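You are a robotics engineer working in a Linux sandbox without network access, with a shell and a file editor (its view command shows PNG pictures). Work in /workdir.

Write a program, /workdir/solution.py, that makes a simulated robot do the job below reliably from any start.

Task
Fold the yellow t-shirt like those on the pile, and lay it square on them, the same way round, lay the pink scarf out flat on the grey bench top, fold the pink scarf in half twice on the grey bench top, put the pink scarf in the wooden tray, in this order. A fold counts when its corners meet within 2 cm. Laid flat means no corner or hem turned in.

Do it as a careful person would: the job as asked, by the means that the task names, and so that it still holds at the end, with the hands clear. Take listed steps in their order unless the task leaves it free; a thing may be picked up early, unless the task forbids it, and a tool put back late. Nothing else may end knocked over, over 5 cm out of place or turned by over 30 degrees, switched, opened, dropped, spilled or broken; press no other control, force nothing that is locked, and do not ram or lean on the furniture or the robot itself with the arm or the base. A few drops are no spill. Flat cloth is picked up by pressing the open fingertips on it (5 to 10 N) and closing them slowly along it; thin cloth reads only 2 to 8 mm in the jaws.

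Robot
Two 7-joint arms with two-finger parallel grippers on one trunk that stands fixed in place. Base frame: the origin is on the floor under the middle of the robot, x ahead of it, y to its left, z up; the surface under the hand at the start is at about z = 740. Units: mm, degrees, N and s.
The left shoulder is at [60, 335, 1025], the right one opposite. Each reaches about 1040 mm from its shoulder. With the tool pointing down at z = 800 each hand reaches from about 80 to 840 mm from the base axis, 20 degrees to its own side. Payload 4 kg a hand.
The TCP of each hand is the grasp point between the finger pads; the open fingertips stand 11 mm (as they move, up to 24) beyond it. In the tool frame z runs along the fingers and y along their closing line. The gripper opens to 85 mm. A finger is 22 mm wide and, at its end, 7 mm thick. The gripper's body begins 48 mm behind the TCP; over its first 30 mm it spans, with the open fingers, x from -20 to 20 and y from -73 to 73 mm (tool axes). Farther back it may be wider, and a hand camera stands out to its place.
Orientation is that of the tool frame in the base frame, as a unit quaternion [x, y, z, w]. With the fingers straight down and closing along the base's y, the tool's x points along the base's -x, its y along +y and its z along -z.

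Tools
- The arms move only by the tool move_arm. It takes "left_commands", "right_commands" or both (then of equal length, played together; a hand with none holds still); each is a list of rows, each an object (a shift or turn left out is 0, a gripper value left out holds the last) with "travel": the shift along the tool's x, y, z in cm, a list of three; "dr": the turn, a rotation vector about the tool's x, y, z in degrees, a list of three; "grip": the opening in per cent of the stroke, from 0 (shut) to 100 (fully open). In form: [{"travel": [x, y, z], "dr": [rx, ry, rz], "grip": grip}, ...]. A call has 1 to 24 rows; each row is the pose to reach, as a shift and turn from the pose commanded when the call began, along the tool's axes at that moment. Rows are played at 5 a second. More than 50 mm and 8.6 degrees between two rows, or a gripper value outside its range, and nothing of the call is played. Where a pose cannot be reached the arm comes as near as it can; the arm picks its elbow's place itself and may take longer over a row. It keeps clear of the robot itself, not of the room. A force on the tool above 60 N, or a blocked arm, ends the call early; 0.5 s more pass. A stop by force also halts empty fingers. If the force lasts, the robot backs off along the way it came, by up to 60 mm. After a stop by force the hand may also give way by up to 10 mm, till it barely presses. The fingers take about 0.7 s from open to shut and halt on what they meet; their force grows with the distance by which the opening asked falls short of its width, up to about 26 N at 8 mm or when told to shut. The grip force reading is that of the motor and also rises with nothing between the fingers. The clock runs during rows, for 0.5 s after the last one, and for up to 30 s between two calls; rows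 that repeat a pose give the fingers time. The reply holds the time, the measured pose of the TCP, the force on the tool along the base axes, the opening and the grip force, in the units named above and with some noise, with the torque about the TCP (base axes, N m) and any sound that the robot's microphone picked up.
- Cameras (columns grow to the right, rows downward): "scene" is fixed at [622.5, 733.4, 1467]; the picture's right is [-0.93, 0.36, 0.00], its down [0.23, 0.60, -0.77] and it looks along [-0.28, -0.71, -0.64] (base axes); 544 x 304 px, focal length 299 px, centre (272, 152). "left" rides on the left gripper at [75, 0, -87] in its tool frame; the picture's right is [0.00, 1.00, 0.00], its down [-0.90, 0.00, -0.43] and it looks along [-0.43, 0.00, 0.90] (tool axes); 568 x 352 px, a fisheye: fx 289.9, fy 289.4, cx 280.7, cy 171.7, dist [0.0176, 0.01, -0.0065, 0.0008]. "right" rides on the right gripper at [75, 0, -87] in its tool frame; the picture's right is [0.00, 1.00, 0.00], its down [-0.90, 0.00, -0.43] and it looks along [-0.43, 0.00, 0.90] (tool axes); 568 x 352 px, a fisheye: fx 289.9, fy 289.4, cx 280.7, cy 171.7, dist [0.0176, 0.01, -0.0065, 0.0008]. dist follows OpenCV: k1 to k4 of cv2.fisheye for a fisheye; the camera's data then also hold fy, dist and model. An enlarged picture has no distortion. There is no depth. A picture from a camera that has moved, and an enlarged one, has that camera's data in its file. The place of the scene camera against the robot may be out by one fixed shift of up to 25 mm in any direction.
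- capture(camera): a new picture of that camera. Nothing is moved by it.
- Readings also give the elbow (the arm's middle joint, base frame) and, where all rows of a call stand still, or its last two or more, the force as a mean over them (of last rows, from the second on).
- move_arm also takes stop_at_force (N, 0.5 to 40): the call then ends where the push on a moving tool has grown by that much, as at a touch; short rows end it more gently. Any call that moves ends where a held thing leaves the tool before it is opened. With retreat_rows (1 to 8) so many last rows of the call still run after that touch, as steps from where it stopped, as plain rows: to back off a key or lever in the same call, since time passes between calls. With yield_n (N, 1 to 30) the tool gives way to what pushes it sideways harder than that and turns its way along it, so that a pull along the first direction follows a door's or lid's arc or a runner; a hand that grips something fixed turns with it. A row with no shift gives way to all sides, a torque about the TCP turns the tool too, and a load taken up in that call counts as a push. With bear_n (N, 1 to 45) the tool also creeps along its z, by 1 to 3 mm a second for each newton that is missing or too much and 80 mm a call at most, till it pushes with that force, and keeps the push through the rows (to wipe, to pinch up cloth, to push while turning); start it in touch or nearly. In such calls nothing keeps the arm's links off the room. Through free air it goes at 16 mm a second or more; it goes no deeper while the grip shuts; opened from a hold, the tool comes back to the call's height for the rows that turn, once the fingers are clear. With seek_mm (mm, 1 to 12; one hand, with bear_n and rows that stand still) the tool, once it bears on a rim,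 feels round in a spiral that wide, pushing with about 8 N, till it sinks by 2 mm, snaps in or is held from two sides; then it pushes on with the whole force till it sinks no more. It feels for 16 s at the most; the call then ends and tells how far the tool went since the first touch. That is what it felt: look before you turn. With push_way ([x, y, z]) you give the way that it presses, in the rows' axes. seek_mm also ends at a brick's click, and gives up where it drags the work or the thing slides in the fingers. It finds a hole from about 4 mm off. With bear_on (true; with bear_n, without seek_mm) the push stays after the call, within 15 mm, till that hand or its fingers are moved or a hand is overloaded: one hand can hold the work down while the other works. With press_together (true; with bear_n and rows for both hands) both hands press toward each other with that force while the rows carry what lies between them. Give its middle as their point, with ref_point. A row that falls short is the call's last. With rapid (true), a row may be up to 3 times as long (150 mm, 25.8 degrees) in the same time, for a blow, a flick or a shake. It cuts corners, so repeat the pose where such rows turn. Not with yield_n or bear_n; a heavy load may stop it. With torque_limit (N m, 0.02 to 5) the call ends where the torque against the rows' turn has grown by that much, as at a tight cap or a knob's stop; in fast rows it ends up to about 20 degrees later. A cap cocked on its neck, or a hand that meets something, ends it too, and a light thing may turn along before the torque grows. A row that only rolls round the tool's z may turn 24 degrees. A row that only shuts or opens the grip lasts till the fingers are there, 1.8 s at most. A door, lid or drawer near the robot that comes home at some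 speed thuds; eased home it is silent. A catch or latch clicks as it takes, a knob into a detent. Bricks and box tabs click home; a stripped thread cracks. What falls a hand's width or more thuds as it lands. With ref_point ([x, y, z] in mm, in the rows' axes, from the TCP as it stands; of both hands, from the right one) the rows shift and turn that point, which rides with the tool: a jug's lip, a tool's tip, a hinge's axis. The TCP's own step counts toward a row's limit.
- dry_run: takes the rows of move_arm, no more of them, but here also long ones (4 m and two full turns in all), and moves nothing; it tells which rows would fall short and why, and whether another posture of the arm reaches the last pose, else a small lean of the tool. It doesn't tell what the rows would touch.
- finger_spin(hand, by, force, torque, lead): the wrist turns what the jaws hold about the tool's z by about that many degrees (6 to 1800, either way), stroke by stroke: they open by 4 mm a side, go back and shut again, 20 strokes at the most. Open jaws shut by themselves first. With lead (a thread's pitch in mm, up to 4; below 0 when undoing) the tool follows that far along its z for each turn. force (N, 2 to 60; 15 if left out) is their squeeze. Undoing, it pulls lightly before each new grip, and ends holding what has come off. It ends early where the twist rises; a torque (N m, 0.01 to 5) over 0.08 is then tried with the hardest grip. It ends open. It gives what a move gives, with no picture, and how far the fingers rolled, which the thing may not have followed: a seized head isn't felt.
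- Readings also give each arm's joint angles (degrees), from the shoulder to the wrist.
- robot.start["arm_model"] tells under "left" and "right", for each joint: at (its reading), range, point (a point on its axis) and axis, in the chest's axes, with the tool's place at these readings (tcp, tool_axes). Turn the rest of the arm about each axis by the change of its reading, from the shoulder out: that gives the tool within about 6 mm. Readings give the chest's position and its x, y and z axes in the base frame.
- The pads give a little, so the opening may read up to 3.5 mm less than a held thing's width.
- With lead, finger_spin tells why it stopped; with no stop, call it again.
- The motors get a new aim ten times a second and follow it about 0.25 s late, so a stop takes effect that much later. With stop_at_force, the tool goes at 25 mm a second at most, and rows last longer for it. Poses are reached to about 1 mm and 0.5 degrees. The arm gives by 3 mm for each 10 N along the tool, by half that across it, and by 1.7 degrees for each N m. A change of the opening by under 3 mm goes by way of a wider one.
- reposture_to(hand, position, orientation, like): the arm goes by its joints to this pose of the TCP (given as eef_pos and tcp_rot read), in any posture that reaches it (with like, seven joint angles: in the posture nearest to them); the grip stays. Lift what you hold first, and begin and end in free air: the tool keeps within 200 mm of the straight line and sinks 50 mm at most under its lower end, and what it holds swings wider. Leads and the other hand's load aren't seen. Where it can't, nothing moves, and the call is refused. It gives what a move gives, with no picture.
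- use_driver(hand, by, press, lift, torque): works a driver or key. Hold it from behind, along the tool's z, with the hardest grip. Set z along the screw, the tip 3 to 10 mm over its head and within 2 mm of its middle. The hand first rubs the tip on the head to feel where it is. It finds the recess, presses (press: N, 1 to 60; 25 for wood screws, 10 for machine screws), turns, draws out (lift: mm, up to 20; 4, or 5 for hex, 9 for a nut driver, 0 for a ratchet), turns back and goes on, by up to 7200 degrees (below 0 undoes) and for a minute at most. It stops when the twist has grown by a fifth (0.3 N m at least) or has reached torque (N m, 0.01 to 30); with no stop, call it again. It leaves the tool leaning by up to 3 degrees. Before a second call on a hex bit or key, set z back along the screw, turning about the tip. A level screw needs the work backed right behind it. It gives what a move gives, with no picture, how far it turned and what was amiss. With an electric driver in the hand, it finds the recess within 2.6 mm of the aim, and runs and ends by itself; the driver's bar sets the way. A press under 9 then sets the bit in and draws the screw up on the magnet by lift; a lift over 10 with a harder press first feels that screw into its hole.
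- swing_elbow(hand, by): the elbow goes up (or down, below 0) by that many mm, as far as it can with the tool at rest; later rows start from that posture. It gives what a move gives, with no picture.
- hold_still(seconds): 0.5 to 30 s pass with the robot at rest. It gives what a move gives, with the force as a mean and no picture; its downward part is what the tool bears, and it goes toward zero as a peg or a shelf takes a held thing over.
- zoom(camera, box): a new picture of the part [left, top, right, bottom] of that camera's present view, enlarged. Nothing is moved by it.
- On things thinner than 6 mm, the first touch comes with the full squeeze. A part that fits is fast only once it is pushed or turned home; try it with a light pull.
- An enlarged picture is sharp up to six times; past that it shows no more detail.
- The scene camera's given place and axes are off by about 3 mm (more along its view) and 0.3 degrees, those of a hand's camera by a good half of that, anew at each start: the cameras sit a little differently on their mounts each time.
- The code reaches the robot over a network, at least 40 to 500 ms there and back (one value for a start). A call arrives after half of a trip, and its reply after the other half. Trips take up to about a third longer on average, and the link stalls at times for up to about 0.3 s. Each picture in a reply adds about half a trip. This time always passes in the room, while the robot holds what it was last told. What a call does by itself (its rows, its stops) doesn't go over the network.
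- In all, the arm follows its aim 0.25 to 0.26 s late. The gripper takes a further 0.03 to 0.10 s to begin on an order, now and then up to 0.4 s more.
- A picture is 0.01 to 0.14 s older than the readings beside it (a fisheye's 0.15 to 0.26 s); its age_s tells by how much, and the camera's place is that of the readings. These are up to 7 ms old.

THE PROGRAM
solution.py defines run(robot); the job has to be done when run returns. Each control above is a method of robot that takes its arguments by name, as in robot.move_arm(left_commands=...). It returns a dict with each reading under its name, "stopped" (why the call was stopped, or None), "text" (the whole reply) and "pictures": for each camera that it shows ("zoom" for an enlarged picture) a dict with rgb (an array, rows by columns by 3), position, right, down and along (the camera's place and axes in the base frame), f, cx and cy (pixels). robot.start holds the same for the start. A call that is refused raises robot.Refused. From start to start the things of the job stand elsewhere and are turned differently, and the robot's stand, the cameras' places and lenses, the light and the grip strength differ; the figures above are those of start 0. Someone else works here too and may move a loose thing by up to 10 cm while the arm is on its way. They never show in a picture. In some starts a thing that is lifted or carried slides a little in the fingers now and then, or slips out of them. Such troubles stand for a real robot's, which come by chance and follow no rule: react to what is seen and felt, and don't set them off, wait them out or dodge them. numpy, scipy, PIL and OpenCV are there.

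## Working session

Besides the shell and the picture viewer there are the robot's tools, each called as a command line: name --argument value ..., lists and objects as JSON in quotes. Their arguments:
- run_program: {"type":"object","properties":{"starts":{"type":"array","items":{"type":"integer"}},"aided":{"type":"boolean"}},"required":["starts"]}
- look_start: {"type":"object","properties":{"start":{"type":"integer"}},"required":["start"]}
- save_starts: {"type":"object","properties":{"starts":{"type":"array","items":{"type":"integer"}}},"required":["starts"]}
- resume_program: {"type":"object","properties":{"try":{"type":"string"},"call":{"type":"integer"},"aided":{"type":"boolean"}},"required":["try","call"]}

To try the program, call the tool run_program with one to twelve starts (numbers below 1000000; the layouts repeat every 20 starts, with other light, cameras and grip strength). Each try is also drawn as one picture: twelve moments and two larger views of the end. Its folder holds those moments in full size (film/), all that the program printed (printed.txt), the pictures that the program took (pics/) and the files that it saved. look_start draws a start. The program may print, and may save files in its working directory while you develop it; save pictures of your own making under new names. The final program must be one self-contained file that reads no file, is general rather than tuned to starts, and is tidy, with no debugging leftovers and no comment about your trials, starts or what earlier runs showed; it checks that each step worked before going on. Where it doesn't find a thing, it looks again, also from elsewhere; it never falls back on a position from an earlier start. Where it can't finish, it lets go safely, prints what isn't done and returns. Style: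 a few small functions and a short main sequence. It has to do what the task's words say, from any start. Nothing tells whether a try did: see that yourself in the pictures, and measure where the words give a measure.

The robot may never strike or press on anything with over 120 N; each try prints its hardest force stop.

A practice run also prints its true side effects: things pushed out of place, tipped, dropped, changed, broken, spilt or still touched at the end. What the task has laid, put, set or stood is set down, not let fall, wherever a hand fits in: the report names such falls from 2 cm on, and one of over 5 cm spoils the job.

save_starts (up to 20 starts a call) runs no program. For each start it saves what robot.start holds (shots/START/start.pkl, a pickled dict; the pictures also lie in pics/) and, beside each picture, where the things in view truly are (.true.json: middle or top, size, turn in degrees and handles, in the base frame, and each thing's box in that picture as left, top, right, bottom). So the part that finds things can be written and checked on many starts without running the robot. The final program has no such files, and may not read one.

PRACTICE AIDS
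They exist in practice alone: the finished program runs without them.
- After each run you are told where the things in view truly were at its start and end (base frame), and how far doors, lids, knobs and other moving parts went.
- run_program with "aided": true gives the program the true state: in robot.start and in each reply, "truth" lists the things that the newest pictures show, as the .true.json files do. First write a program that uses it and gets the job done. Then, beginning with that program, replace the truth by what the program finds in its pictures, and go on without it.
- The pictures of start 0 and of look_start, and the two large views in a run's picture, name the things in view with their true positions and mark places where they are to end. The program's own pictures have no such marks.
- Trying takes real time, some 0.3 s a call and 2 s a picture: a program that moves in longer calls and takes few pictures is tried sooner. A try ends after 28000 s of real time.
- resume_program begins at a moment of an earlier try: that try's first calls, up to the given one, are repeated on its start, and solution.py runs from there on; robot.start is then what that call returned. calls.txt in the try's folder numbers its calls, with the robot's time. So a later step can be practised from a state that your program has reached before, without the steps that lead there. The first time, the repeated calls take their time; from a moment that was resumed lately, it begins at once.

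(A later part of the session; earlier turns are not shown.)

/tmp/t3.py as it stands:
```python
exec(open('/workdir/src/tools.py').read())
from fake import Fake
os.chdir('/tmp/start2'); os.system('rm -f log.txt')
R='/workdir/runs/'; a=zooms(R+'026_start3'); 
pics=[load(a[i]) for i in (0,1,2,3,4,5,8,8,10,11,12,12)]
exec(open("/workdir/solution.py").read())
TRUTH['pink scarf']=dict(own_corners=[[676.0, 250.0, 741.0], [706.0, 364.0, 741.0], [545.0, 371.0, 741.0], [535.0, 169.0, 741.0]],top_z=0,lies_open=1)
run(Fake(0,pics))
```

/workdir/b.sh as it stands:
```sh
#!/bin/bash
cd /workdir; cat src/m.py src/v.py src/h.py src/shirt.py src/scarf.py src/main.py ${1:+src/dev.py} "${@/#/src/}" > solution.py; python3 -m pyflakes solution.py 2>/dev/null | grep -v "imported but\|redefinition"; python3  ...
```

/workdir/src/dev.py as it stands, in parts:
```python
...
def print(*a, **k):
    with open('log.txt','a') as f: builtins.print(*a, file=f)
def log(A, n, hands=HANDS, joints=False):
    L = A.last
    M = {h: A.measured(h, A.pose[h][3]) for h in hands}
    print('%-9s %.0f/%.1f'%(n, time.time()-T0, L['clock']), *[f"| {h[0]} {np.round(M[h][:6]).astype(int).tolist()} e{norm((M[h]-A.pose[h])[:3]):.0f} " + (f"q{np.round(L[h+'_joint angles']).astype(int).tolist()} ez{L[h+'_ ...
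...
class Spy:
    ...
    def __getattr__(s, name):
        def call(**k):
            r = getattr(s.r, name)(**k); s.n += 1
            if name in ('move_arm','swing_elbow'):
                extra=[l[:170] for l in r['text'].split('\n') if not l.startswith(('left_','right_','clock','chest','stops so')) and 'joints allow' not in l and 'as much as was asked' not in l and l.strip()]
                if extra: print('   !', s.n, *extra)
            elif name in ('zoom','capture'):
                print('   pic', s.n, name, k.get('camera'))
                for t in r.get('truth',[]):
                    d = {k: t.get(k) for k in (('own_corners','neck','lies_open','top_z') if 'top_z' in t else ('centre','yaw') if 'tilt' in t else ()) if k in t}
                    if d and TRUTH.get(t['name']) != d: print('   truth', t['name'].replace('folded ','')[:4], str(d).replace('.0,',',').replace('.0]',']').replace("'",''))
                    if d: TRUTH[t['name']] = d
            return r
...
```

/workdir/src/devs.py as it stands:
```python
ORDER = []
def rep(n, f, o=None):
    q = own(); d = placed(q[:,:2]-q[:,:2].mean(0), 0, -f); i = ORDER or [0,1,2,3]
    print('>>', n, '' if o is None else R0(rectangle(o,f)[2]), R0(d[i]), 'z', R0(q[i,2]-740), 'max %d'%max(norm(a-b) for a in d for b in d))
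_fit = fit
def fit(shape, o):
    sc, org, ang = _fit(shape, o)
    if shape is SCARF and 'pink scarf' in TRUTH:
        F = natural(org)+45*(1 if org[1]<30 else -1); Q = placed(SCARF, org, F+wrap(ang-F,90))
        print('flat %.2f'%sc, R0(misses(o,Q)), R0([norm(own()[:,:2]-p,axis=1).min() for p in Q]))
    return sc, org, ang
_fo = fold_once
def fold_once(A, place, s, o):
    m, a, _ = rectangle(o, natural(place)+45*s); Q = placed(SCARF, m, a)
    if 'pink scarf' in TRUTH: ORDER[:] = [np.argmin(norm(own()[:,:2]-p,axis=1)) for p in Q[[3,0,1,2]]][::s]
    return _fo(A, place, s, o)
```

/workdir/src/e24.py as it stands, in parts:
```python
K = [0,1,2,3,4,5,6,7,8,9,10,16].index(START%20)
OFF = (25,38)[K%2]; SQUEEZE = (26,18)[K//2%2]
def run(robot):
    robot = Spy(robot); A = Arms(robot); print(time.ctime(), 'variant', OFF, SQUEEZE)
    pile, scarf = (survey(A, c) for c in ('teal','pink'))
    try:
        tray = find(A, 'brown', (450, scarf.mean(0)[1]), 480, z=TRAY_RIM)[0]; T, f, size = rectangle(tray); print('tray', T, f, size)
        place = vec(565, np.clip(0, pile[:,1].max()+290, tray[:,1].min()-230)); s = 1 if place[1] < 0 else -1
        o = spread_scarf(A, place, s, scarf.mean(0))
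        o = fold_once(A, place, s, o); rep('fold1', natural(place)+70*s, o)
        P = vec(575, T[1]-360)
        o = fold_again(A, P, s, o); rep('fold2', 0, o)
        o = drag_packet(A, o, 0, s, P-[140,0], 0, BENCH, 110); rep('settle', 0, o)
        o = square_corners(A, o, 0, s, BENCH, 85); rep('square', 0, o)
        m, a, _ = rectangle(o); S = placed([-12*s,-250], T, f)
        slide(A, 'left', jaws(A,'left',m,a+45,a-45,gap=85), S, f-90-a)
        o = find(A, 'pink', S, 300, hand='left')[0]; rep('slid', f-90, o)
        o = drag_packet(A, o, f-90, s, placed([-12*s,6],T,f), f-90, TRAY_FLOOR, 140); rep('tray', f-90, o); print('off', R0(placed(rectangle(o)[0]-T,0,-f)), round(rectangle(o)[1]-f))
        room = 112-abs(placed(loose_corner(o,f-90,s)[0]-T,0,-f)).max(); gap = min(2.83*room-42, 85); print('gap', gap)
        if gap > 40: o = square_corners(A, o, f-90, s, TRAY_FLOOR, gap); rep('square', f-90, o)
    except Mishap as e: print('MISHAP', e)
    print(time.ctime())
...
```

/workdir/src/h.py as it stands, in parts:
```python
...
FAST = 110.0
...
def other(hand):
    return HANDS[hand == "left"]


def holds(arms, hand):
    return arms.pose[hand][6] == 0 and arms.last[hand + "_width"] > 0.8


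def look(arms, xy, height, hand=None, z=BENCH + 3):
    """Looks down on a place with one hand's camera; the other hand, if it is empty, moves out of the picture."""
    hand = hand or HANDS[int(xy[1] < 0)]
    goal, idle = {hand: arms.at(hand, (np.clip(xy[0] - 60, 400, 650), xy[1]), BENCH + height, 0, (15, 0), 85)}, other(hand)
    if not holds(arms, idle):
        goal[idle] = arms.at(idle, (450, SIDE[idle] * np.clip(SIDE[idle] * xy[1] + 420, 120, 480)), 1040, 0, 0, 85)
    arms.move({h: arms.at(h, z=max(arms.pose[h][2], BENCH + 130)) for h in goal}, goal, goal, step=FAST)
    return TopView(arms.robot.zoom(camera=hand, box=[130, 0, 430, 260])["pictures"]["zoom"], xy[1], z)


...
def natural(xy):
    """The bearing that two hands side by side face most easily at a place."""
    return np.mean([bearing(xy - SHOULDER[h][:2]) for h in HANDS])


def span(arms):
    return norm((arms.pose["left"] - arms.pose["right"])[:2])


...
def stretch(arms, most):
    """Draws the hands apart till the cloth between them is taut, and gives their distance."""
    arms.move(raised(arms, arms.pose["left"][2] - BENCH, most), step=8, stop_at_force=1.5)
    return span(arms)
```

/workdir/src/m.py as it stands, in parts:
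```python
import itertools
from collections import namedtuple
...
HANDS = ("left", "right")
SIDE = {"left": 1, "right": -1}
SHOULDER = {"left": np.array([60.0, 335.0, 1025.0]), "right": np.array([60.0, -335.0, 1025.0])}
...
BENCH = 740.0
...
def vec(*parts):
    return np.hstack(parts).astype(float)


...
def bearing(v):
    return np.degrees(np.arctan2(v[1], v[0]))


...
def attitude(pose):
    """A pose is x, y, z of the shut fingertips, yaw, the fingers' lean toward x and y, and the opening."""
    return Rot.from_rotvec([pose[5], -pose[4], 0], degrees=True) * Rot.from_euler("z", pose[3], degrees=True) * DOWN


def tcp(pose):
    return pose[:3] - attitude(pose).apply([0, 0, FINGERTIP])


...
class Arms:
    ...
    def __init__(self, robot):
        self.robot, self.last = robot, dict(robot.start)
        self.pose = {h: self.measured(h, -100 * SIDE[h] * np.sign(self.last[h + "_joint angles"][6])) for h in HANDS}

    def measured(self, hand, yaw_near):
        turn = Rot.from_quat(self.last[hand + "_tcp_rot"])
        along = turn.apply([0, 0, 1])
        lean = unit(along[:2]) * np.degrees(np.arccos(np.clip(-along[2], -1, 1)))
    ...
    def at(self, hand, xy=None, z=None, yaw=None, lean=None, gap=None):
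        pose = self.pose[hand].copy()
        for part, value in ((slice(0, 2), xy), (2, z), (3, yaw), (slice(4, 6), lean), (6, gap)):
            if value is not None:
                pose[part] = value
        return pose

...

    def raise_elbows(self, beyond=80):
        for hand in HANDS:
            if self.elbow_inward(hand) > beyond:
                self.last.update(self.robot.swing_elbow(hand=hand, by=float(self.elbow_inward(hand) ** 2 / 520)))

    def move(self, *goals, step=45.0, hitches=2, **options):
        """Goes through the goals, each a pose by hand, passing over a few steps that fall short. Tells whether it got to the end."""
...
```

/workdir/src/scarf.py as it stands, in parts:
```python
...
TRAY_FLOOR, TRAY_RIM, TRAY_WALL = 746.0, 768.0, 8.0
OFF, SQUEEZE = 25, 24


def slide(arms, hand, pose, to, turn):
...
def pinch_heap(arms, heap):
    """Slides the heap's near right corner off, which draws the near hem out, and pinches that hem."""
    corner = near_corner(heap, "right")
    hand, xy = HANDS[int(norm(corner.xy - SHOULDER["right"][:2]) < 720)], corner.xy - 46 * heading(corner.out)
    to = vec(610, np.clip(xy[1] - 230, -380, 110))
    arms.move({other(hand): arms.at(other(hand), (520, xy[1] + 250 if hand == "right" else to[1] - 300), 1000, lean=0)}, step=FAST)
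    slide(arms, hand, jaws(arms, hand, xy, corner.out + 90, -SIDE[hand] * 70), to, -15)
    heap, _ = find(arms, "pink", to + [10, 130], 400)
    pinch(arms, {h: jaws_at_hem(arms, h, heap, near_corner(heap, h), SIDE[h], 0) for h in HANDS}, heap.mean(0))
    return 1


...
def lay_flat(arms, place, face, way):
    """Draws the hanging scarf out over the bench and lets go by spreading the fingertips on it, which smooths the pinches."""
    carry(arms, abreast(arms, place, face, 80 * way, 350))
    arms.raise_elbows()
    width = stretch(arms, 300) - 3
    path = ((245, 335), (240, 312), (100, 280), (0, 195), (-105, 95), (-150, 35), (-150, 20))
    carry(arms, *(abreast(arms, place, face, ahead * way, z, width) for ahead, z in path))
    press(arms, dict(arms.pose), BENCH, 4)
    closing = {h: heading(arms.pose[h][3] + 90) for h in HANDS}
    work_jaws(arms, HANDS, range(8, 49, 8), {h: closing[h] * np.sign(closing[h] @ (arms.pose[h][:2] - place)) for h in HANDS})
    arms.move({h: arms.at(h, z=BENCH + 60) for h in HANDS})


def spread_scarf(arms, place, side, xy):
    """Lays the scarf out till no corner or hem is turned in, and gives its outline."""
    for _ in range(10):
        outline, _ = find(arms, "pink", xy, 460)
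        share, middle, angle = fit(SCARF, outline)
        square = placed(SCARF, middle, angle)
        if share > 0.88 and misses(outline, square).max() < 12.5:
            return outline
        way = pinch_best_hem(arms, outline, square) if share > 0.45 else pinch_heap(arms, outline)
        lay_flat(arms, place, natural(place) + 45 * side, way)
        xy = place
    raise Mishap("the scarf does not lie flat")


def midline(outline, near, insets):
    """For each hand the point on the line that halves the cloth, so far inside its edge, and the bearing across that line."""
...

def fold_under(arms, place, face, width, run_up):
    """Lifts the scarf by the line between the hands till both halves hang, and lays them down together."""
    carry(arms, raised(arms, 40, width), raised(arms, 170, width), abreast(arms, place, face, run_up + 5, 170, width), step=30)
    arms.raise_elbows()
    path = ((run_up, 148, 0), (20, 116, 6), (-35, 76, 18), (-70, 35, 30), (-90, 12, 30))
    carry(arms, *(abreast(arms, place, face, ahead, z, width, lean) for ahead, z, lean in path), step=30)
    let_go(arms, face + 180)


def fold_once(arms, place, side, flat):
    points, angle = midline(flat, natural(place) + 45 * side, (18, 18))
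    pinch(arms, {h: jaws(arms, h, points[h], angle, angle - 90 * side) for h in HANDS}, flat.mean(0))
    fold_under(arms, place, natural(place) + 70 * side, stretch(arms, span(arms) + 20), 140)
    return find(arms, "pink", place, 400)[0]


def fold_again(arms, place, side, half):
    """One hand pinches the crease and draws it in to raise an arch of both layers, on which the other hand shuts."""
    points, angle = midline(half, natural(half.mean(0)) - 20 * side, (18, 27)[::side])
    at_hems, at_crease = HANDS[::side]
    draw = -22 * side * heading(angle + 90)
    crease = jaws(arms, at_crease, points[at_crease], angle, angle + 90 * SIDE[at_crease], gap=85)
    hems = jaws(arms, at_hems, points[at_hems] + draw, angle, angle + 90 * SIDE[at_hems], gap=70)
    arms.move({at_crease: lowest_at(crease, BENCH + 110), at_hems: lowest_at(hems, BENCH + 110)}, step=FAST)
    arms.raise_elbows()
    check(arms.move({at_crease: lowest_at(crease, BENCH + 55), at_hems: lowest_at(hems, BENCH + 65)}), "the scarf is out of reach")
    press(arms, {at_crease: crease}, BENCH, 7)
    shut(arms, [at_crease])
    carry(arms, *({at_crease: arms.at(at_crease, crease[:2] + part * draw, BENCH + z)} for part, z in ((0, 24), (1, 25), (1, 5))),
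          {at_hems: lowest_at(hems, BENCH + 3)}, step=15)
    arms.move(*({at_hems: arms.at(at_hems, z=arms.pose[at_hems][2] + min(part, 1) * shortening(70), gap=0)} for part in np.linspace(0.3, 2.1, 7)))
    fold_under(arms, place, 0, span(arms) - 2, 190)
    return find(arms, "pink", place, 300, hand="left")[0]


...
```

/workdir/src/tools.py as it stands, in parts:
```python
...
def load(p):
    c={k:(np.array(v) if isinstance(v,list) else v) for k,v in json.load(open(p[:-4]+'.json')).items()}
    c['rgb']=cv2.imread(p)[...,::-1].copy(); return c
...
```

```bash
cd /workdir && head -c 2500 runs/029_start42/log.txt; echo; echo; head -c 2500 runs/029_start45/log.txt; echo; echo; head -c 2500 runs/026_start2/log.txt
```

```text
Tue Dec 22 22:08:42 2026 variant 25 18
   pic 2 zoom left
   truth yell {own_corners: [[677, -685, 742], [622, -685, 741], [580, -587, 741], [669, -765, 741]], neck: [530, -668, 745], lies_open: 0.2, top_z: 858.0}
   truth pink {own_corners: [[676, 150, 741], [706, 264, 741], [545, 271, 741], [535, 69, 741]], lies_open: 0.37, top_z: 798.0}
tray [367.5 124. ] 0.0 [239. 236.]
   pic 4 zoom left
fit 0.22 [627,91] -116
flat 0.22 [17,140,225,98] [43,141,261,174]
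   ! 6 right hand out of reach, approached as far as the arm can: row 3 (row 3: joint 1 at its end (1 is at the shoulder); short by 81.0 mm and 15.0 degrees)
   ! 7 right hand out of reach, approached as far as the arm can: row 1 (row 1: joint 1 at its end (1 is at the shoulder); short by 90.0 mm and 17.0 degrees)
   ! 8 right hand out of reach, approached as far as the arm can: row 1 (row 1: joint 1 at its end (1 is at the shoulder); short by 86.0 mm and 17.0 degrees)
   ! 9 right hand out of reach, approached as far as the arm can: row 1 (row 1: joint 1 at its end (1 is at the shoulder); short by 36.0 mm and 6.0 degrees)
   ! 10 right hand out of reach, approached as far as the arm can: row 1 (row 1: joint 1 at its end (1 is at the shoulder); short by 38.0 mm and 6.0 degrees)
   ! 11 right hand out of reach, approached as far as the arm can: row 1 (row 1: joint 1 at its end (1 is at the shoulder); short by 38.0 mm and 6.0 degrees)
   pic 18 zoom left
   truth teal {centre: [362, -697, 771], yaw: -87.0}
   truth gree {centre: [373, -692, 750], yaw: -90.0}
   ! 19 right hand out of reach, approached as far as the arm can: row 5 (row 5: joint 1 at its end (1 is at the shoulder); short by 67.0 mm and 3.0 degrees)
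   ! 20 right hand out of reach, approached as far as the arm can: row 1 (row 1: joint 1 at its end (1 is at the shoulder); short by 76.0 mm and 4.0 degrees)
   ! 21 right hand out of reach, approached as far as the arm can: row 1 (row 1: joint 1 at its end (1 is at the shoulder); short by 77.0 mm and 4.0 degrees)
   ! 22 right hand out of reach, approached as far as the arm can: row 1 (row 1: joint 1 at its end (1 is at the shoulder); short by 37.0 mm and 2.0 degrees)
   ! 23 right hand out of reach, approached as far as the arm can: row 1 (row 1: joint 1 at its end (1 is at the shoulder); short by 37.0 mm and 2.0 degrees)
   ! 24 right hand out of reach, approached as far as the arm can: row 1 (row 1: joint 1 at its end (1 is at the shoulder); short by 35.0 mm and 2.0 degrees)
pinch     74/40.0

Tue Dec 22 22:05:35 2026 variant 38 26
   pic 2 zoom left
   truth yell {own_corners: [[559, -574, 742], [615, -574, 741], [656, -672, 741], [568, -494, 741]], neck: [706, -592, 745], lies_open: 0.2, top_z: 858.0}
   truth pink {own_corners: [[676, 250, 741], [706, 364, 741], [545, 371, 741], [535, 169, 741]], lies_open: 0.37, top_z: 798.0}
tray [366.5        242.49998474] 0.0 [239. 237.]
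   pic 4 zoom left
fit 0.22 [626,192] 63
flat 0.22 [16,139,224,97] [44,142,259,172]
   pic 11 zoom left
   truth pink {own_corners: [[709, 151, 741], [740, 289, 746], [483, 248, 744], [593, -67, 741]], lies_open: 0.63, top_z: 792.0}
   truth teal {centre: [369, -613, 771], yaw: -105.0}
   truth gree {centre: [379, -612, 750], yaw: -108.0}
shut      161/36.3 | l [507, 201, 742, 12, 0, 0] e0 F[0, -1, 0] w0.0 el-68 q-47 | r [588, -11, 741, 28, 0, 0] e3 F[0, 0, 4] w1.9 el92 q17
shut      236/43.6 | l [507, 214, 742, 12, 0, 0] e1 F[2, 1, 1] w33.0 el-65 q-46
pinch     250/45.3 | l [506, 214, 801, 12, 0, 0] e1 F[0, 0, 0] w33.0 el-65 q-43 | r [587, -11, 800, 28, 0, 0] e1 F[0, 0, 0] w1.9 el91 q16
carry     274/47.9 | l [558, 39, 1088, 29, 0, 0] e3 F[0, -1, 0] w33.0 el-30 q-64 | r [701, -155, 1090, 45, 11, 3] e1 F[0, 0, -1] w1.9 el41 q38
stretch   288/50.0 | l [539, 63, 1089, 29, 0, 0] e1 F[-1, 1, 0] w33.0 el-39 q-65 | r [720, -179, 1090, 45, 13, 3] e1 F[0, 0, 0] w1.9 el41 q40
carry     335/54.9 | l [356, -77, 761, 29, 0, 0] e1 F[0, 0, 0] w33.0 el-62 q-98 | r [532, -314, 759, 45, 0, 0] e2 F[0, -1, 0] w1.9 el92 q70
   pic 31 zoom right
   truth pink {own_corners: [[685, -133, 763], [739, -119, 741], [789, -281, 741], [569, -368, 749]], lies_open: 0.42, top_z: 782.0}
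   truth wood {centre: [374, 202, 754], yaw: -98.0}
fit 0.25 [609,-156] -167
flat 0.25 [217,52,17,145] [292,88,18,161]
   ! 32 left hand out of reach, approached as far as the arm can: row 4 (row 4: the arm would meet the other arm; short by 86.0 mm and 0.0 degrees)
   ! 34 left hand out of reach, approached as far as the arm can: row 1 (row 1: the arm would meet the other arm; short by 90.0 mm and 0.0 degrees)
   ! 36 left hand out of reach, approached as far as the arm can: row 1 (row 1: the arm would meet the other arm; short by 92.0 mm and 0.0 degrees)
   pic 41 zoom right
   truth pink {own_corners: [[629, -139, 759], [739, -120, 741], [831, -275, 741], [614, -421, 749]], lies_open: 0.52, top_z: 778.0}
shut      498/95.4 | l [578, -187, 742, -3, 4, -3] e5 F[0, -2, 4] w2.9 el-34 q-48 | r [606, -379, 742, 34, 0, 0] e2

Tue Dec 22 20:15:30 2026
variant 2 0
   pic 2 zoom left
   truth yell {own_corners: [[677, -686, 742], [621, -685, 741], [580, -588, 741], [669, -766, 741]], neck: [530, -668, 745], lies_open: 0.2, top_z: 858.0}
   truth pink {own_corners: [[676, 150, 741], [706, 263, 741], [545, 271, 741], [535, 69, 741]], lies_open: 0.37, top_z: 798.0}
tray (array([362.5015564 , 125.99247742]), 0.007873988710343838, array([239.00863896, 237.95884664]))
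   pic 4 zoom left
press     46/13.2 | r [545, 117, 739, 78, 0, 0] e2 F[-1, 1, 3] w45.2 el-111 q14
slid      72/15.7 | r [559, -113, 739, 63, 0, 0] e2 F[0, 2, 4] w45.6 el-149 q6
   pic 11 zoom left
   truth pink {own_corners: [[687, 41, 741], [743, 164, 747], [484, 170, 744], [536, -159, 741]], lies_open: 0.6, top_z: 789.0}
press     122/26.1 | l [499, 137, 739, -2, 0, 0] e3 F[0, 0, 5] w45.5 el57 q-4 | r [543, -124, 739, 12, 0, 0] e2 F[-1, -1, 5] w44.9 el-122 q-40
shut      149/28.1 | l [502, 120, 742, -1, 0, 0] e2 F[0, 0, 3] w2.4 el54 q-7 | r [540, -106, 741, 13, 0, 0] e1 F[-1, 0, 2] w2.4 el-120 q-41
lift      173/30.1 | l [501, 120, 800, -1, 0, 0] e1 F[-1, -1, -1] w2.4 el57 q-9 | r [540, -107, 801, 13, 0, 0] e1 F[0, 0, 0] w2.4 el-124 q-39
taut 237  215/34.3 | l [664, -237, 1090, -54, 27, -26] e0 F[-1, -1, 0] w2.1 el11 q14 | r [503, -411, 1090, -40, 0, 0] e0 F[1, 1, -1] w2.4 el-60 q-40
laid      263/38.5 | l [512, -96, 760, -54, 0, 0] e1 F[0, 0, 0] w2.1 el20 q17 | r [352, -267, 760, -40, 0, 0] e0 F[1, 0, -1] w2.4 el-58 q-82
press     277/40.1 | l [513, -96, 742, -54, 0, 0] e3 F[0, 0, 2] w2.1 el18 q17 | r [352, -268, 741, -40, 0, 0] e1 F[0, 0, 4] w2.4 el-49 q-84
spread    289/41.9 | l [533, -83, 738, -54, 0, 0] e2 F[-1, -1, 3] w48.3 el23 q19 | r [337, -285, 739, -40, 0, 0] e1 F[0, 1, 3] w48.2 el-45 q-82
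released  296/43.2 | l [532, -82, 797, -54, 0, 0] e1 F[0, 0, 0] w48.3 el19 q18 | r [336, -287, 797, -40, 0, 0] e1 F[0, 0, 0] w47.5 el-64 q-76
   pic 25 zoom right
   truth pink {own_corners: [[525, -439, 741], [770, -275, 741], [534, -53, 742], [305, -291, 741]], lies_open: 0.94, top_z: 769.0}
fit 0 0.78 seen [10, 6, 53, 7] true [2, 1, 84, 6] 769 0.94 edge 3
press     325/51.4 | l [550, -93, 739, 50, 0, 0] e5 F[0, 0, 5] w45.6 el69 q-76 | r [730, -269, 739, 48, 0, 0] e4 F[-1, 0, 7] w45.6 el-88 q26
shut      343/53.4 | l [563, -106, 742, 50, 0, 0] e3 F[0, -1, 4] w2.5 el64 q-78 | r [718, -257, 742, 48, 0, 0] e3 F[1, 0, 4] w2.3 el-94 q24
lift      356/54.5 | l [562, -105, 800, 50, 0, 0] e1 F[0, 0, -1] w2.5 el58 q-79 | r [716, -
```

```bash
cd /workdir && ls runs/029_start42; head -c 1500 runs/029_start42/calls.txt; echo; grep -v '!' runs/029_start42/log.txt | tail -4 | cut -c1-250; python3 - <<'E'
import pickle
for s in range(20):
    d=pickle.load(open(f'shots/{s}/start.pkl','rb'))
    if s==0:
        for h in ('left','right'):
            m=d['arm_model'][h]; print(h, m if not isinstance(m,dict) else {k:(v if k!='joints' else [(j['range'],j['axis']) for j in v]) for k,v in m.items()})
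    print(s,d['left_joint angles'],d['right_joint angles'])
E
cat src/kin.py | head -40
```

```text
calls.txt
film
film.png
log.txt
pics
printed.txt
solution.py
1 5.7 s move_arm
2 6.1 s zoom
3 8.4 s move_arm
4 8.7 s zoom
5 11.5 s move_arm
6 14.9 s move_arm
7 16.0 s move_arm
8 17.2 s move_arm
9 18.3 s move_arm
10 19.4 s move_arm
11 20.5 s move_arm
12 21.6 s move_arm
13 22.7 s move_arm
14 23.8 s move_arm
15 25.0 s move_arm
16 27.7 s move_arm
17 30.6 s move_arm
18 31.0 s zoom
19 33.7 s move_arm
20 34.7 s move_arm
21 36.6 s move_arm
22 37.7 s move_arm
23 38.9 s move_arm
24 40.0 s move_arm

   truth gree {centre: [373, -692, 750], yaw: -90.0}
pinch     74/40.0 | l [545, 259, 826, -24, 0, 0] e0 F[0, 0, 1] w45.3 el-8 q15 | r [518, -40, 897, 20, 1, 1] e0 F[0, 1, 0] w45.3 el-212 q-55
MISHAP the cloth is out of reach
Tue Dec 22 22:09:56 2026
left {'at': [-1.05, 15.92, -33.27, 86.59, 8.78, 80.11, 147.28], 'range': [[-175.0, 175.0], [-126.0, 126.0], [-175.0, 175.0], [2.0, 145.0], [-175.0, 175.0], [-117.0, 117.0], [-175.0, 175.0]], 'point': [[60.0, 330.0, -128.4], [59.9, 335.4, 0.0], [117.5, 342.8, 202.3], [171.9, 338.5, 405.6], [341.4, 222.1, 370.7], [429.1, 165.5, 352.5], [429.0, 165.4, 185.1]], 'axis': [[0.0, 0.0, -1.0], [-0.0183, 0.9998, 0.0], [0.2742, 0.005, 0.9616], [0.5121, 0.8456, -0.1505], [0.8288, -0.5325, -0.1718], [0.5405, 0.8413, 0.0], [0.0, 0.0, -1.0]], 'slides': [False, False, False, False, False, False, False], 'tcp': [429.0, 165.4, 43.0], 'tool_axes': [[-1.0, 0.0, 0.0], [0.0, 1.0, 0.0], [0.0, 0.0, -1.0]]}
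right {'at': [-10.79, 16.69, -45.58, 84.91, 11.92, 83.36, 145.04], 'range': [[-175.0, 175.0], [-126.0, 126.0], [-175.0, 175.0], [2.0, 145.0], [-175.0, 175.0], [-117.0, 117.0], [-175.0, 175.0]], 'point': [[60.0, -330.0, -128.4], [59.0, -335.3, 0.0], [117.2, -352.9, 201.5], [173.1, -359.0, 404.3], [339.3, -235.1, 381.6], [425.5, -174.7, 369.4], [425.4, -174.5, 202.0]], 'axis': [[0.0, 0.0, 1.0], [0.1871, 0.9823, 0.0], [-0.2822, 0.0538, -0.9579], [-0.5411, 0.8156, 0.2052], [-0.8141, -0.5691, 0.1152], [-0.573, 0.8196, 0.0], [-0.0003, -0.0002, 1.0]], 'slides': [False, False, False, False, False, False, False], 'tcp': [425.4, -174.5, 59.9], 'tool_axes': [[-1.0, 0.0001, -0.0003], [0.0001, 1.0, 0.0002], [0.0003, 0.0002, -1.0]]}
0 [-1.0, 15.9, -33.3, 86.6, 8.8, 80.1, 147.3] [-10.8, 16.7, -45.6, 84.9, 11.9, 83.4, 145.0]
1 [-11.4, 33.0, -50.5, 80.5, 25.4, 78.3, 140.4] [-16.4, 30.7, -54.5, 79.2, 24.8, 82.4, 142.7]
2 [37.9, 19.2, -7.9, 88.2, 2.7, 72.8, 133.9] [32.4, 23.2, 64.8, 88.2, -21.1, 82.0, -146.5]
3 [-4.2, 33.7, -41.9, 80.8, 22.7, 74.1, 140.9] [-24.3, 31.2, -64.2, 79.4, 27.8, 86.2, 141.8]
4 [-6.8, 22.6, -29.5, 84.7, 11.2, 75.7, 156.4] [-25.8, 32.7, -65.6, 83.1, 29.7, 83.1, 140.1]
5 [-7.5, 28.7, -41.3, 78.4, 18.8, 79.8, 146.4] [-27.0, 31.8, -66.9, 81.4, 29.1, 85.5, 141.2]
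6 [-6.0, 27.7, -35.5, 83.6, 16.3, 73.9, 149.1] [-26.3, 26.7, -54.6, 89.7, 22.3, 75.2, 148.9]
7 [3.7, 18.5, -32.0, 83.3, 9.8, 81.0, 144.1] [-11.9, 32.8, -48.4, 84.5, 24.9, 73.9, 141.2]
8 [-7.3, 15.3, 33.1, 81.9, -8.4, 85.2, -139.9] [51.9, 23.4, 4.7, 68.3, -1.9, 88.4, 132.4]
9 [-3.5, 19.4, -41.5, 84.0, 12.9, 81.4, 141.7] [-33.2, 21.0, -73.0, 89.3, 20.1, 84.6, 139.4]
10 [-17.4, 32.5, -45.6, 82.2, 23.4, 75.0, 150.2] [-11.0, 30.0, -48.1, 77.1, 22.0, 82.4, 144.0]
11 [4.5, 18.5, -30.5, 85.5, 9.5, 78.5, 144.4] [-38.5, 35.5, -80.5, 87.1, 35.0, 86.8, 137.9]
12 [-16.8, 38.0, -62.6, 81.9, 33.7, 80.3, 133.6] [-37.0, 34.4, -78.6, 85.4, 33.6, 87.3, 139.0]
13 [6.9, 20.6, -31.3, 82.4, 10.7, 79.9, 141.6] [-33.6, 39.3, -63.8, 81.7, 35.2, 80.6, 149.4]
14 [-11.3, 33.3, -50.4, 81.0, 25.6, 77.6, 140.0] [-16.5, 31.6, -53.4, 83.2, 25.5, 77.9, 141.9]
15 [9.3, 18.4, -26.0, 80.4, 8.0, 83.0, 144.9] [-33.1, 33.1, -70.5, 88.8, 31.4, 80.5, 140.3]
16 [35.7, 28.4, 66.7, 80.1, -25.9, 88.0, -150.9] [7.6, 22.9, -32.8, 83.6, 12.5, 77.2, 138.9]
17 [-5.3, 12.1, -32.5, 88.4, 6.6, 81.4, 152.4] [-29.5, 29.2, -66.2, 81.2, 26.6, 86.4, 144.6]
18 [-17.0, 24.9, -46.6, 80.0, 18.0, 82.6, 150.7] [-33.6, 32.2, -74.2, 82.0, 30.9, 88.5, 141.2]
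19 [-37.0, 20.0, -58.9, 84.2, 17.1, 85.4, 158.2] [8.1, 22.3, -31.7, 82.9, 11.8, 78.1, 139.7]
import pickle,numpy as np,sys
sys.path.insert(0,'/workdir/src')
from base import *
from scipy.optimize import least_squares
M=pickle.load(open('/workdir/shots/0/start.pkl','rb'))['arm_model']
def fk(h,q):
    m=M[h];R=np.eye(3);t=np.zeros(3);P=[]
    for i in range(7):
        p=np.array(m['point'][i]);Ri=Rot.from_rotvec(np.array(m['axis'][i])*np.radians(q[i]-m['at'][i])).as_matrix()
        P.append(R@p+t+[0,0,1025])
        t=R@(p-Ri@p)+t;R=R@Ri
    return R@m['tcp']+t+[0,0,1025],Rot.from_matrix(R@np.array(m['tool_axes']).T),P
def ik(h,p,r,q0=None):
    m=M[h];rg=np.array(m['range']);q0=np.array(m['at'] if q0 is None else q0)
    def f(q):
        a,b,_=fk(h,q);return np.r_[a-p,(b.inv()*r).as_rotvec(degrees=True)*5,(q-q0)*0.01]
    s=least_squares(f,np.clip(q0,rg[:,0]+.1,rg[:,1]-.1),bounds=(rg[:,0],rg[:,1]));return s.x,np.linalg.norm(s.fun[:6])
```

```bash
cd /workdir && grep -h '!' runs/02[1368]_start*/log.txt | sed -E 's/.*(left|right) hand out of reach.*\(row [0-9]+: ([a-zA-Z0-9 ]+).*/\1 \2/' | sed -E 's/^ *! [0-9]+ //' | cut -c1-70 | sed -E 's/[0-9]+\.?[0-9]* (N|mm)/X/g' | sort | uniq -c | sort -rn | head -30; for d in runs/028_start* runs/026_start*; do echo -n "$d "; grep -h -E "truth (teal|wood)" $d/log.txt | sed 's/   truth //; s/centre: //' | tr '\n' ' ' | cut -c1-260; echo; done
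```

```text
     13 left the arm would meet the other arm
      8 left the arm would meet the robot
      1 stopped in row 3 (left hand): the arm was blocked (arm near the other 
runs/028_start20 wood {[363, 240, 754], yaw: -90.0} teal {[359, -612, 771], yaw: -81.0} 

runs/028_start21 wood {[363, 240, 754], yaw: -90.0} teal {[363, -581, 771], yaw: -93.0} wood {[367, 277, 754], yaw: -87.0} 

runs/028_start22 wood {[364, 122, 754], yaw: -90.0} teal {[362, -697, 771], yaw: -87.0} 

runs/028_start23 wood {[363, 240, 754], yaw: -90.0} teal {[367, -615, 771], yaw: -92.0} 

runs/028_start24 wood {[363, 240, 754], yaw: -90.0} teal {[358, -587, 771], yaw: -97.0} wood {[366, 259, 754], yaw: -88.0} 

runs/028_start25 wood {[363, 240, 754], yaw: -90.0} teal {[369, -613, 771], yaw: -105.0} 

runs/028_start26 wood {[363, 240, 754], yaw: -90.0} teal {[365, -583, 771], yaw: -79.0} 

runs/028_start27 wood {[363, 240, 754], yaw: -90.0} teal {[374, -578, 771], yaw: -79.0} wood {[368, 278, 754], yaw: -86.0} 

runs/028_start28 teal {[367, -264, 771], yaw: -101.0} 

runs/028_start29 wood {[363, 240, 754], yaw: -90.0} teal {[379, -558, 771], yaw: -92.0} 

runs/028_start30 wood {[363, 240, 754], yaw: -90.0} teal {[348, -574, 771], yaw: -94.0} 

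runs/028_start36 wood {[361, 345, 754], yaw: -87.0} teal {[371, -437, 771], yaw: -101.0} 

runs/026_start0 
runs/026_start1 
runs/026_start10 
runs/026_start11 
runs/026_start16 
runs/026_start19 
runs/026_start2 
runs/026_start3 
runs/026_start5 
runs/026_start6 
runs/026_start8 
runs/026_start9 
```

```bash
cd /workdir && python3 - <<'E'
import re
def sub(f,a,b):
    s=open('src/'+f).read(); assert s.count(a)==1,(f,a,s.count(a)); open('src/'+f,'w').write(s.replace(a,b))
sub('m.py','''[6])) for h in HANDS}

    def measured''','''[6])) for h in HANDS}
        for hand in HANDS:
            self.reposture(hand, self.at(hand, yaw=0))

    def measured''')
sub('m.py','''    def raise_elbows(self, beyond=80):
        for hand in HANDS:
''','''    def reposture(self, hand, pose):
        """Goes to a pose in free air by the joints, to end with the elbow up and the joints far from their limits."""
        out = bearing(pose[:2] - SHOULDER[hand][:2])
        like = vec(-SIDE[hand] * out, 20, 0, 85, 0, 80, SIDE[hand] * (out - pose[3]))
        with contextlib.suppress(self.robot.Refused):
            self.last.update(self.robot.reposture_to(hand=hand, position=tcp(pose).tolist(), orientation=attitude(pose).as_quat().tolist(), like=like.tolist()))
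            self.pose[hand] = pose

    def raise_elbows(self, beyond=80):
        for hand in HANDS:
            if abs(self.last[hand + "_joint angles"][0]) > 130 and self.pose[hand][2] > BENCH + 100 and self.pose[hand][6] > 0:
                self.reposture(hand, self.pose[hand])
''')
sub('m.py','import itertools','import contextlib\nimport itertools')
sub('h.py','arms.last[hand + "_width"] > 0.8','0.8 < arms.last[hand + "_width"] < 22')
sub('h.py','''def look(arms''','''def aside(arms, hand, xy):
    """The pose in which an idle hand waits while the other works at a place."""
    return arms.at(hand, (450, SIDE[hand] * np.clip(SIDE[hand] * xy[1] + 420, 120, 480)), 1040, 0, 0, 85)


def look(arms''')
sub('h.py','arms.at(idle, (450, SIDE[idle] * np.clip(SIDE[idle] * xy[1] + 420, 120, 480)), 1040, 0, 0, 85)','aside(arms, idle, xy)')
sub('scarf.py','''    to = vec(610, np.clip(xy[1] - 230, -380, 110))
    arms.move({other(hand): arms.at(other(hand), (520, xy[1] + 250 if hand == "right" else to[1] - 300), 1000, lean=0)}, step=FAST)
''','''    to = vec(xy[0] + 15, np.clip(xy[1] - 230, -380, 110))
    arms.move({other(hand): aside(arms, other(hand), xy if hand == "right" else to)}, step=FAST)
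''')
sub('scarf.py','80 * way, 350','60 * way, 350')
sub('scarf.py','((245, 335), (240, 312), (100, 280), (0, 195), (-105, 95), (-150, 35), (-150, 20))','((210, 335), (195, 290), (0, 100), (-120, 45), (-150, 30), (-148, 20))')
sub('scarf.py','if share > 0.45 else','if share > 0.33 else')
sub('scarf.py','natural(place) + 45 * side, way)','natural(place) - 20 * side, way)')
sub('scarf.py','midline(flat, natural(place) + 45 * side','midline(flat, natural(place) + 70 * side')
sub('scarf.py','fold_under(arms, place, natural(place) + 70 * side, stretch(arms, span(arms) + 20), 140)','fold_under(arms, place + [0, 40 * side], natural(place) + 70 * side, stretch(arms, span(arms) + 20), SHORT)')
sub('scarf.py','def fold_under(arms, place, face, width, run_up):','def fold_under(arms, place, face, width, path):')
sub('scarf.py','run_up + 5, 170, width), step=30)\n    arms.raise_elbows()\n    path = ((run_up, 148, 0), (20, 116, 6), (-35, 76, 18), (-70, 35, 30), (-90, 12, 30))\n','path[0][0] + 5, 170, width), step=30)\n    arms.raise_elbows()\n')
sub('scarf.py','span(arms) - 2, 190)','span(arms) - 2, LONG)')
sub('scarf.py','OFF, SQUEEZE = 25, 24','''OFF, SQUEEZE = 25, 24
SHORT = ((130, 146, 0), (65, 118, 6), (0, 76, 18), (-50, 35, 30), (-85, 12, 30))
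LONG = ((190, 146, 0), (125, 118, 6), (50, 85, 15), (-50, 35, 30), (-90, 12, 30))''')
sub('devs.py','F = natural(org)+45*(1','F = natural(org)-20*(1')
sub('devs.py','natural(place)+45*s','natural(place)+70*s')
s=open('src/e24.py').read()
s=s.replace("OFF = (25,38)[K%2]; SQUEEZE = (26,18)[K//2%2]","OFF = (25,38)[K%2]; SQUEEZE = (26,18)[K//2%2]\nLONG = (SHORT, LONG, ((190, 148, 0), (20, 116, 6), (-35, 76, 18), (-70, 35, 30), (-90, 12, 30)))[K%3]")
s=s.replace("'variant', OFF, SQUEEZE)","'variant', OFF, SQUEEZE, K%3); log(A,'start',joints=True)")
s=s.replace("vec(565, np.clip(0, pile[:,1].max()+290, tray[:,1].min()-230))","vec(552, np.clip(0, pile[:,1].max()+235, tray[:,1].min()-282))")
s=s.replace("P = vec(575, T[1]-360)","P = vec(575, min(T[1]-360, 60))")
open('src/e25.py','w').write(s)
s=open('src/fake.py').read()
s+="""    def reposture_to(s, hand, position, orientation, like): s.st[hand+'_eef_pos']=position; s.st[hand+'_tcp_rot']=orientation; return dict(s.st)
"""
open('src/fake.py','w').write(s)
sub('dev.py',"name in ('move_arm','swing_elbow')","name in ('move_arm','swing_elbow','reposture_to')")
E
./b.sh devs.py e25.py; python3 /tmp/t3.py; cut -c1-150 /tmp/start2/log.txt | grep -v "pic\|shut\|let_go" | tail -40
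```

```text
Tue Dec 22 22:39:50 2026 variant 25 18 2
start     0/0.0 | l [429, 165, 1044, 0, 0, 0] e0 q[-1, 16, -33, 87, 9, 80, 147] ez1432 | r [426, -175, 1061, 0, 0, 0] e0 q[-11, 17, -46, 85, 12, 83, 1
tray [366.67358398 243.12309265] -0.34246826171875 [242.64238656 237.53861062]
fit 0.23 [624,193] -26
flat 0.23 [139,223,96,17] [143,258,172,45]
pinch     2/20.4 | l [502, 221, 800, -1, 0, 0] e0 F[0, 0, 7] w3.0 el-29 q147 | r [541, -3, 800, 18, 0, 0] e0 F[0, 0, 7] w3.0 el-83 q145
carry     2/23.3 | l [664, -95, 1090, -44, 19, -13] e0 F[0, 0, 7] w3.0 el-65 q147 | r [541, -286, 1090, -25, 0, 0] e0 F[0, 0, 7] w3.0 el-34 q145
stretch   2/25.0 | l [683, -64, 1090, -44, 19, -12] e0 F[0, 0, 7] w3.0 el-61 q147 | r [522, -317, 1090, -25, 0, 0] e0 F[0, 0, 7] w3.0 el-27 q145
carry     2/29.3 | l [507, 47, 760, -44, 0, 0] e0 F[0, 0, 7] w3.0 el-61 q147 | r [347, -203, 760, -25, 0, 0] e0 F[0, 0, 7] w3.0 el-68 q145
fit 0.82 [540,-169] 55
flat 0.82 [9,3,54,5] [114,443,571,378]
pinch     2/47.2 | l [537, 12, 800, 57, 0, 0] e0 F[0, 0, 7] w3.0 el-63 q147 | r [715, -111, 800, 56, 0, 0] e0 F[0, 0, 7] w3.0 el-58 q145
carry     2/50.1 | l [560, -34, 1090, -31, 4, -3] e0 F[0, 0, 7] w3.0 el-67 q147 | r [443, -217, 1090, -32, 0, 0] e0 F[0, 0, 7] w3.0 el-55 q145
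stretch   2/52.0 | l [582, 1, 1090, -31, 4, -3] e0 F[0, 0, 7] w3.0 el-61 q147 | r [421, -252, 1090, -32, 0, 0] e0 F[0, 0, 7] w3.0 el-47 q145
carry     2/56.3 | l [757, -113, 760, -31, 17, -11] e0 F[0, 0, 7] w3.0 el-61 q147 | r [597, -363, 760, -32, 0, 0] e0 F[0, 0, 7] w3.0 el-16 q145
fit 0.97 [547,-166] 147
flat 0.97 [3,3,3,2] [114,444,567,371]
pinch     2/74.4 | l [420, -87, 800, -32, 0, 0] e0 F[0, 0, 7] w3.0 el-85 q147 | r [673, -243, 800, -32, 0, 0] e0 F[0, 0, 7] w3.0 el-39 q145
stretch   2/75.5 | l [412, -81, 800, -32, 0, 0] e0 F[0, 0, 7] w3.0 el-86 q147 | r [681, -248, 800, -32, 0, 0] e0 F[0, 0, 7] w3.0 el-38 q145
carry     2/78.8 | l [491, 81, 910, -33, 0, 0] e0 F[0, 0, 7] w3.0 el-57 q147 | r [758, -90, 910, -33, 9, 3] e0 F[0, 0, 7] w3.0 el-59 q145
carry     2/81.9 | l [373, -104, 752, -33, 16, 25] e0 F[0, 0, 7] w3.0 el-104 q147 | r [640, -275, 752, -33, 16, 25] e0 F[0, 0, 7] w3.0 el-3 q145
>> fold1 [172,340] [[-144,3],[-144,3],[-144,3],[-144,3]] z [1,1,1,1] max 259
carry     3/95.2 | r [500, -212, 745, -125, 0, 0] e0 F[0, 0, 7] w3.0 el-52 q145
carry     3/101.4 | l [770, -56, 910, 90, 19, -11] e0 F[0, 0, 7] w3.0 el-55 q147 | r [770, -178, 910, -90, 8, 2] e0 F[0, 0, 7] w3.0 el-47 q145
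carry     3/104.9 | l [485, -56, 752, 90, 30, 0] e0 F[0, 0, 7] w3.0 el-93 q147 | r [485, -178, 752, -90, 30, 0] e0 F[0, 0, 7] w3.0 el-79 q145
>> fold2 [198,173] [[-81,-120],[-81,-120],[-81,-120],[-81,-120]] z [1,1,1,1] max 259
pinch     3/116.0 | l [417, -92, 800, -83, 2, 0] e0 F[0, 0, 7] w3.0 el-87 q147
carry     3/120.1 | l [365, -142, 751, -90, 0, 0] e0 F[0, 0, 7] w3.0 el-94 q147
>> settle [197,172] [[-81,-120],[-81,-120],[-81,-120],[-81,-120]] z [1,1,1,1] max 259
>> square [176,171] [[-81,-120],[-81,-120],[-81,-120],[-81,-120]] z [1,1,1,1] max 259
>> slid [178,172] [[120,-80],[120,-80],[120,-80],[120,-80]] z [1,1,1,1] max 259
pinch     3/152.7 | l [335, 67, 800, 0, 0, -2] e0 F[0, 0, 7] w3.0 el-77 q147
carry     3/156.0 | l [330, 319, 757, 0, 0, 0] e0 F[0, 0, 7] w3.0 el-8 q147
>> tray [177,172] [[120,-80],[120,-80],[120,-80],[120,-80]] z [1,1,1,1] max 259
off [-7,10] -5
gap 52.63398962190131
>> square [177,172] [[120,-80],[120,-80],[120,-80],[120,-80]] z [1,1,1,1] max 259
Tue Dec 22 22:39:54 2026
```

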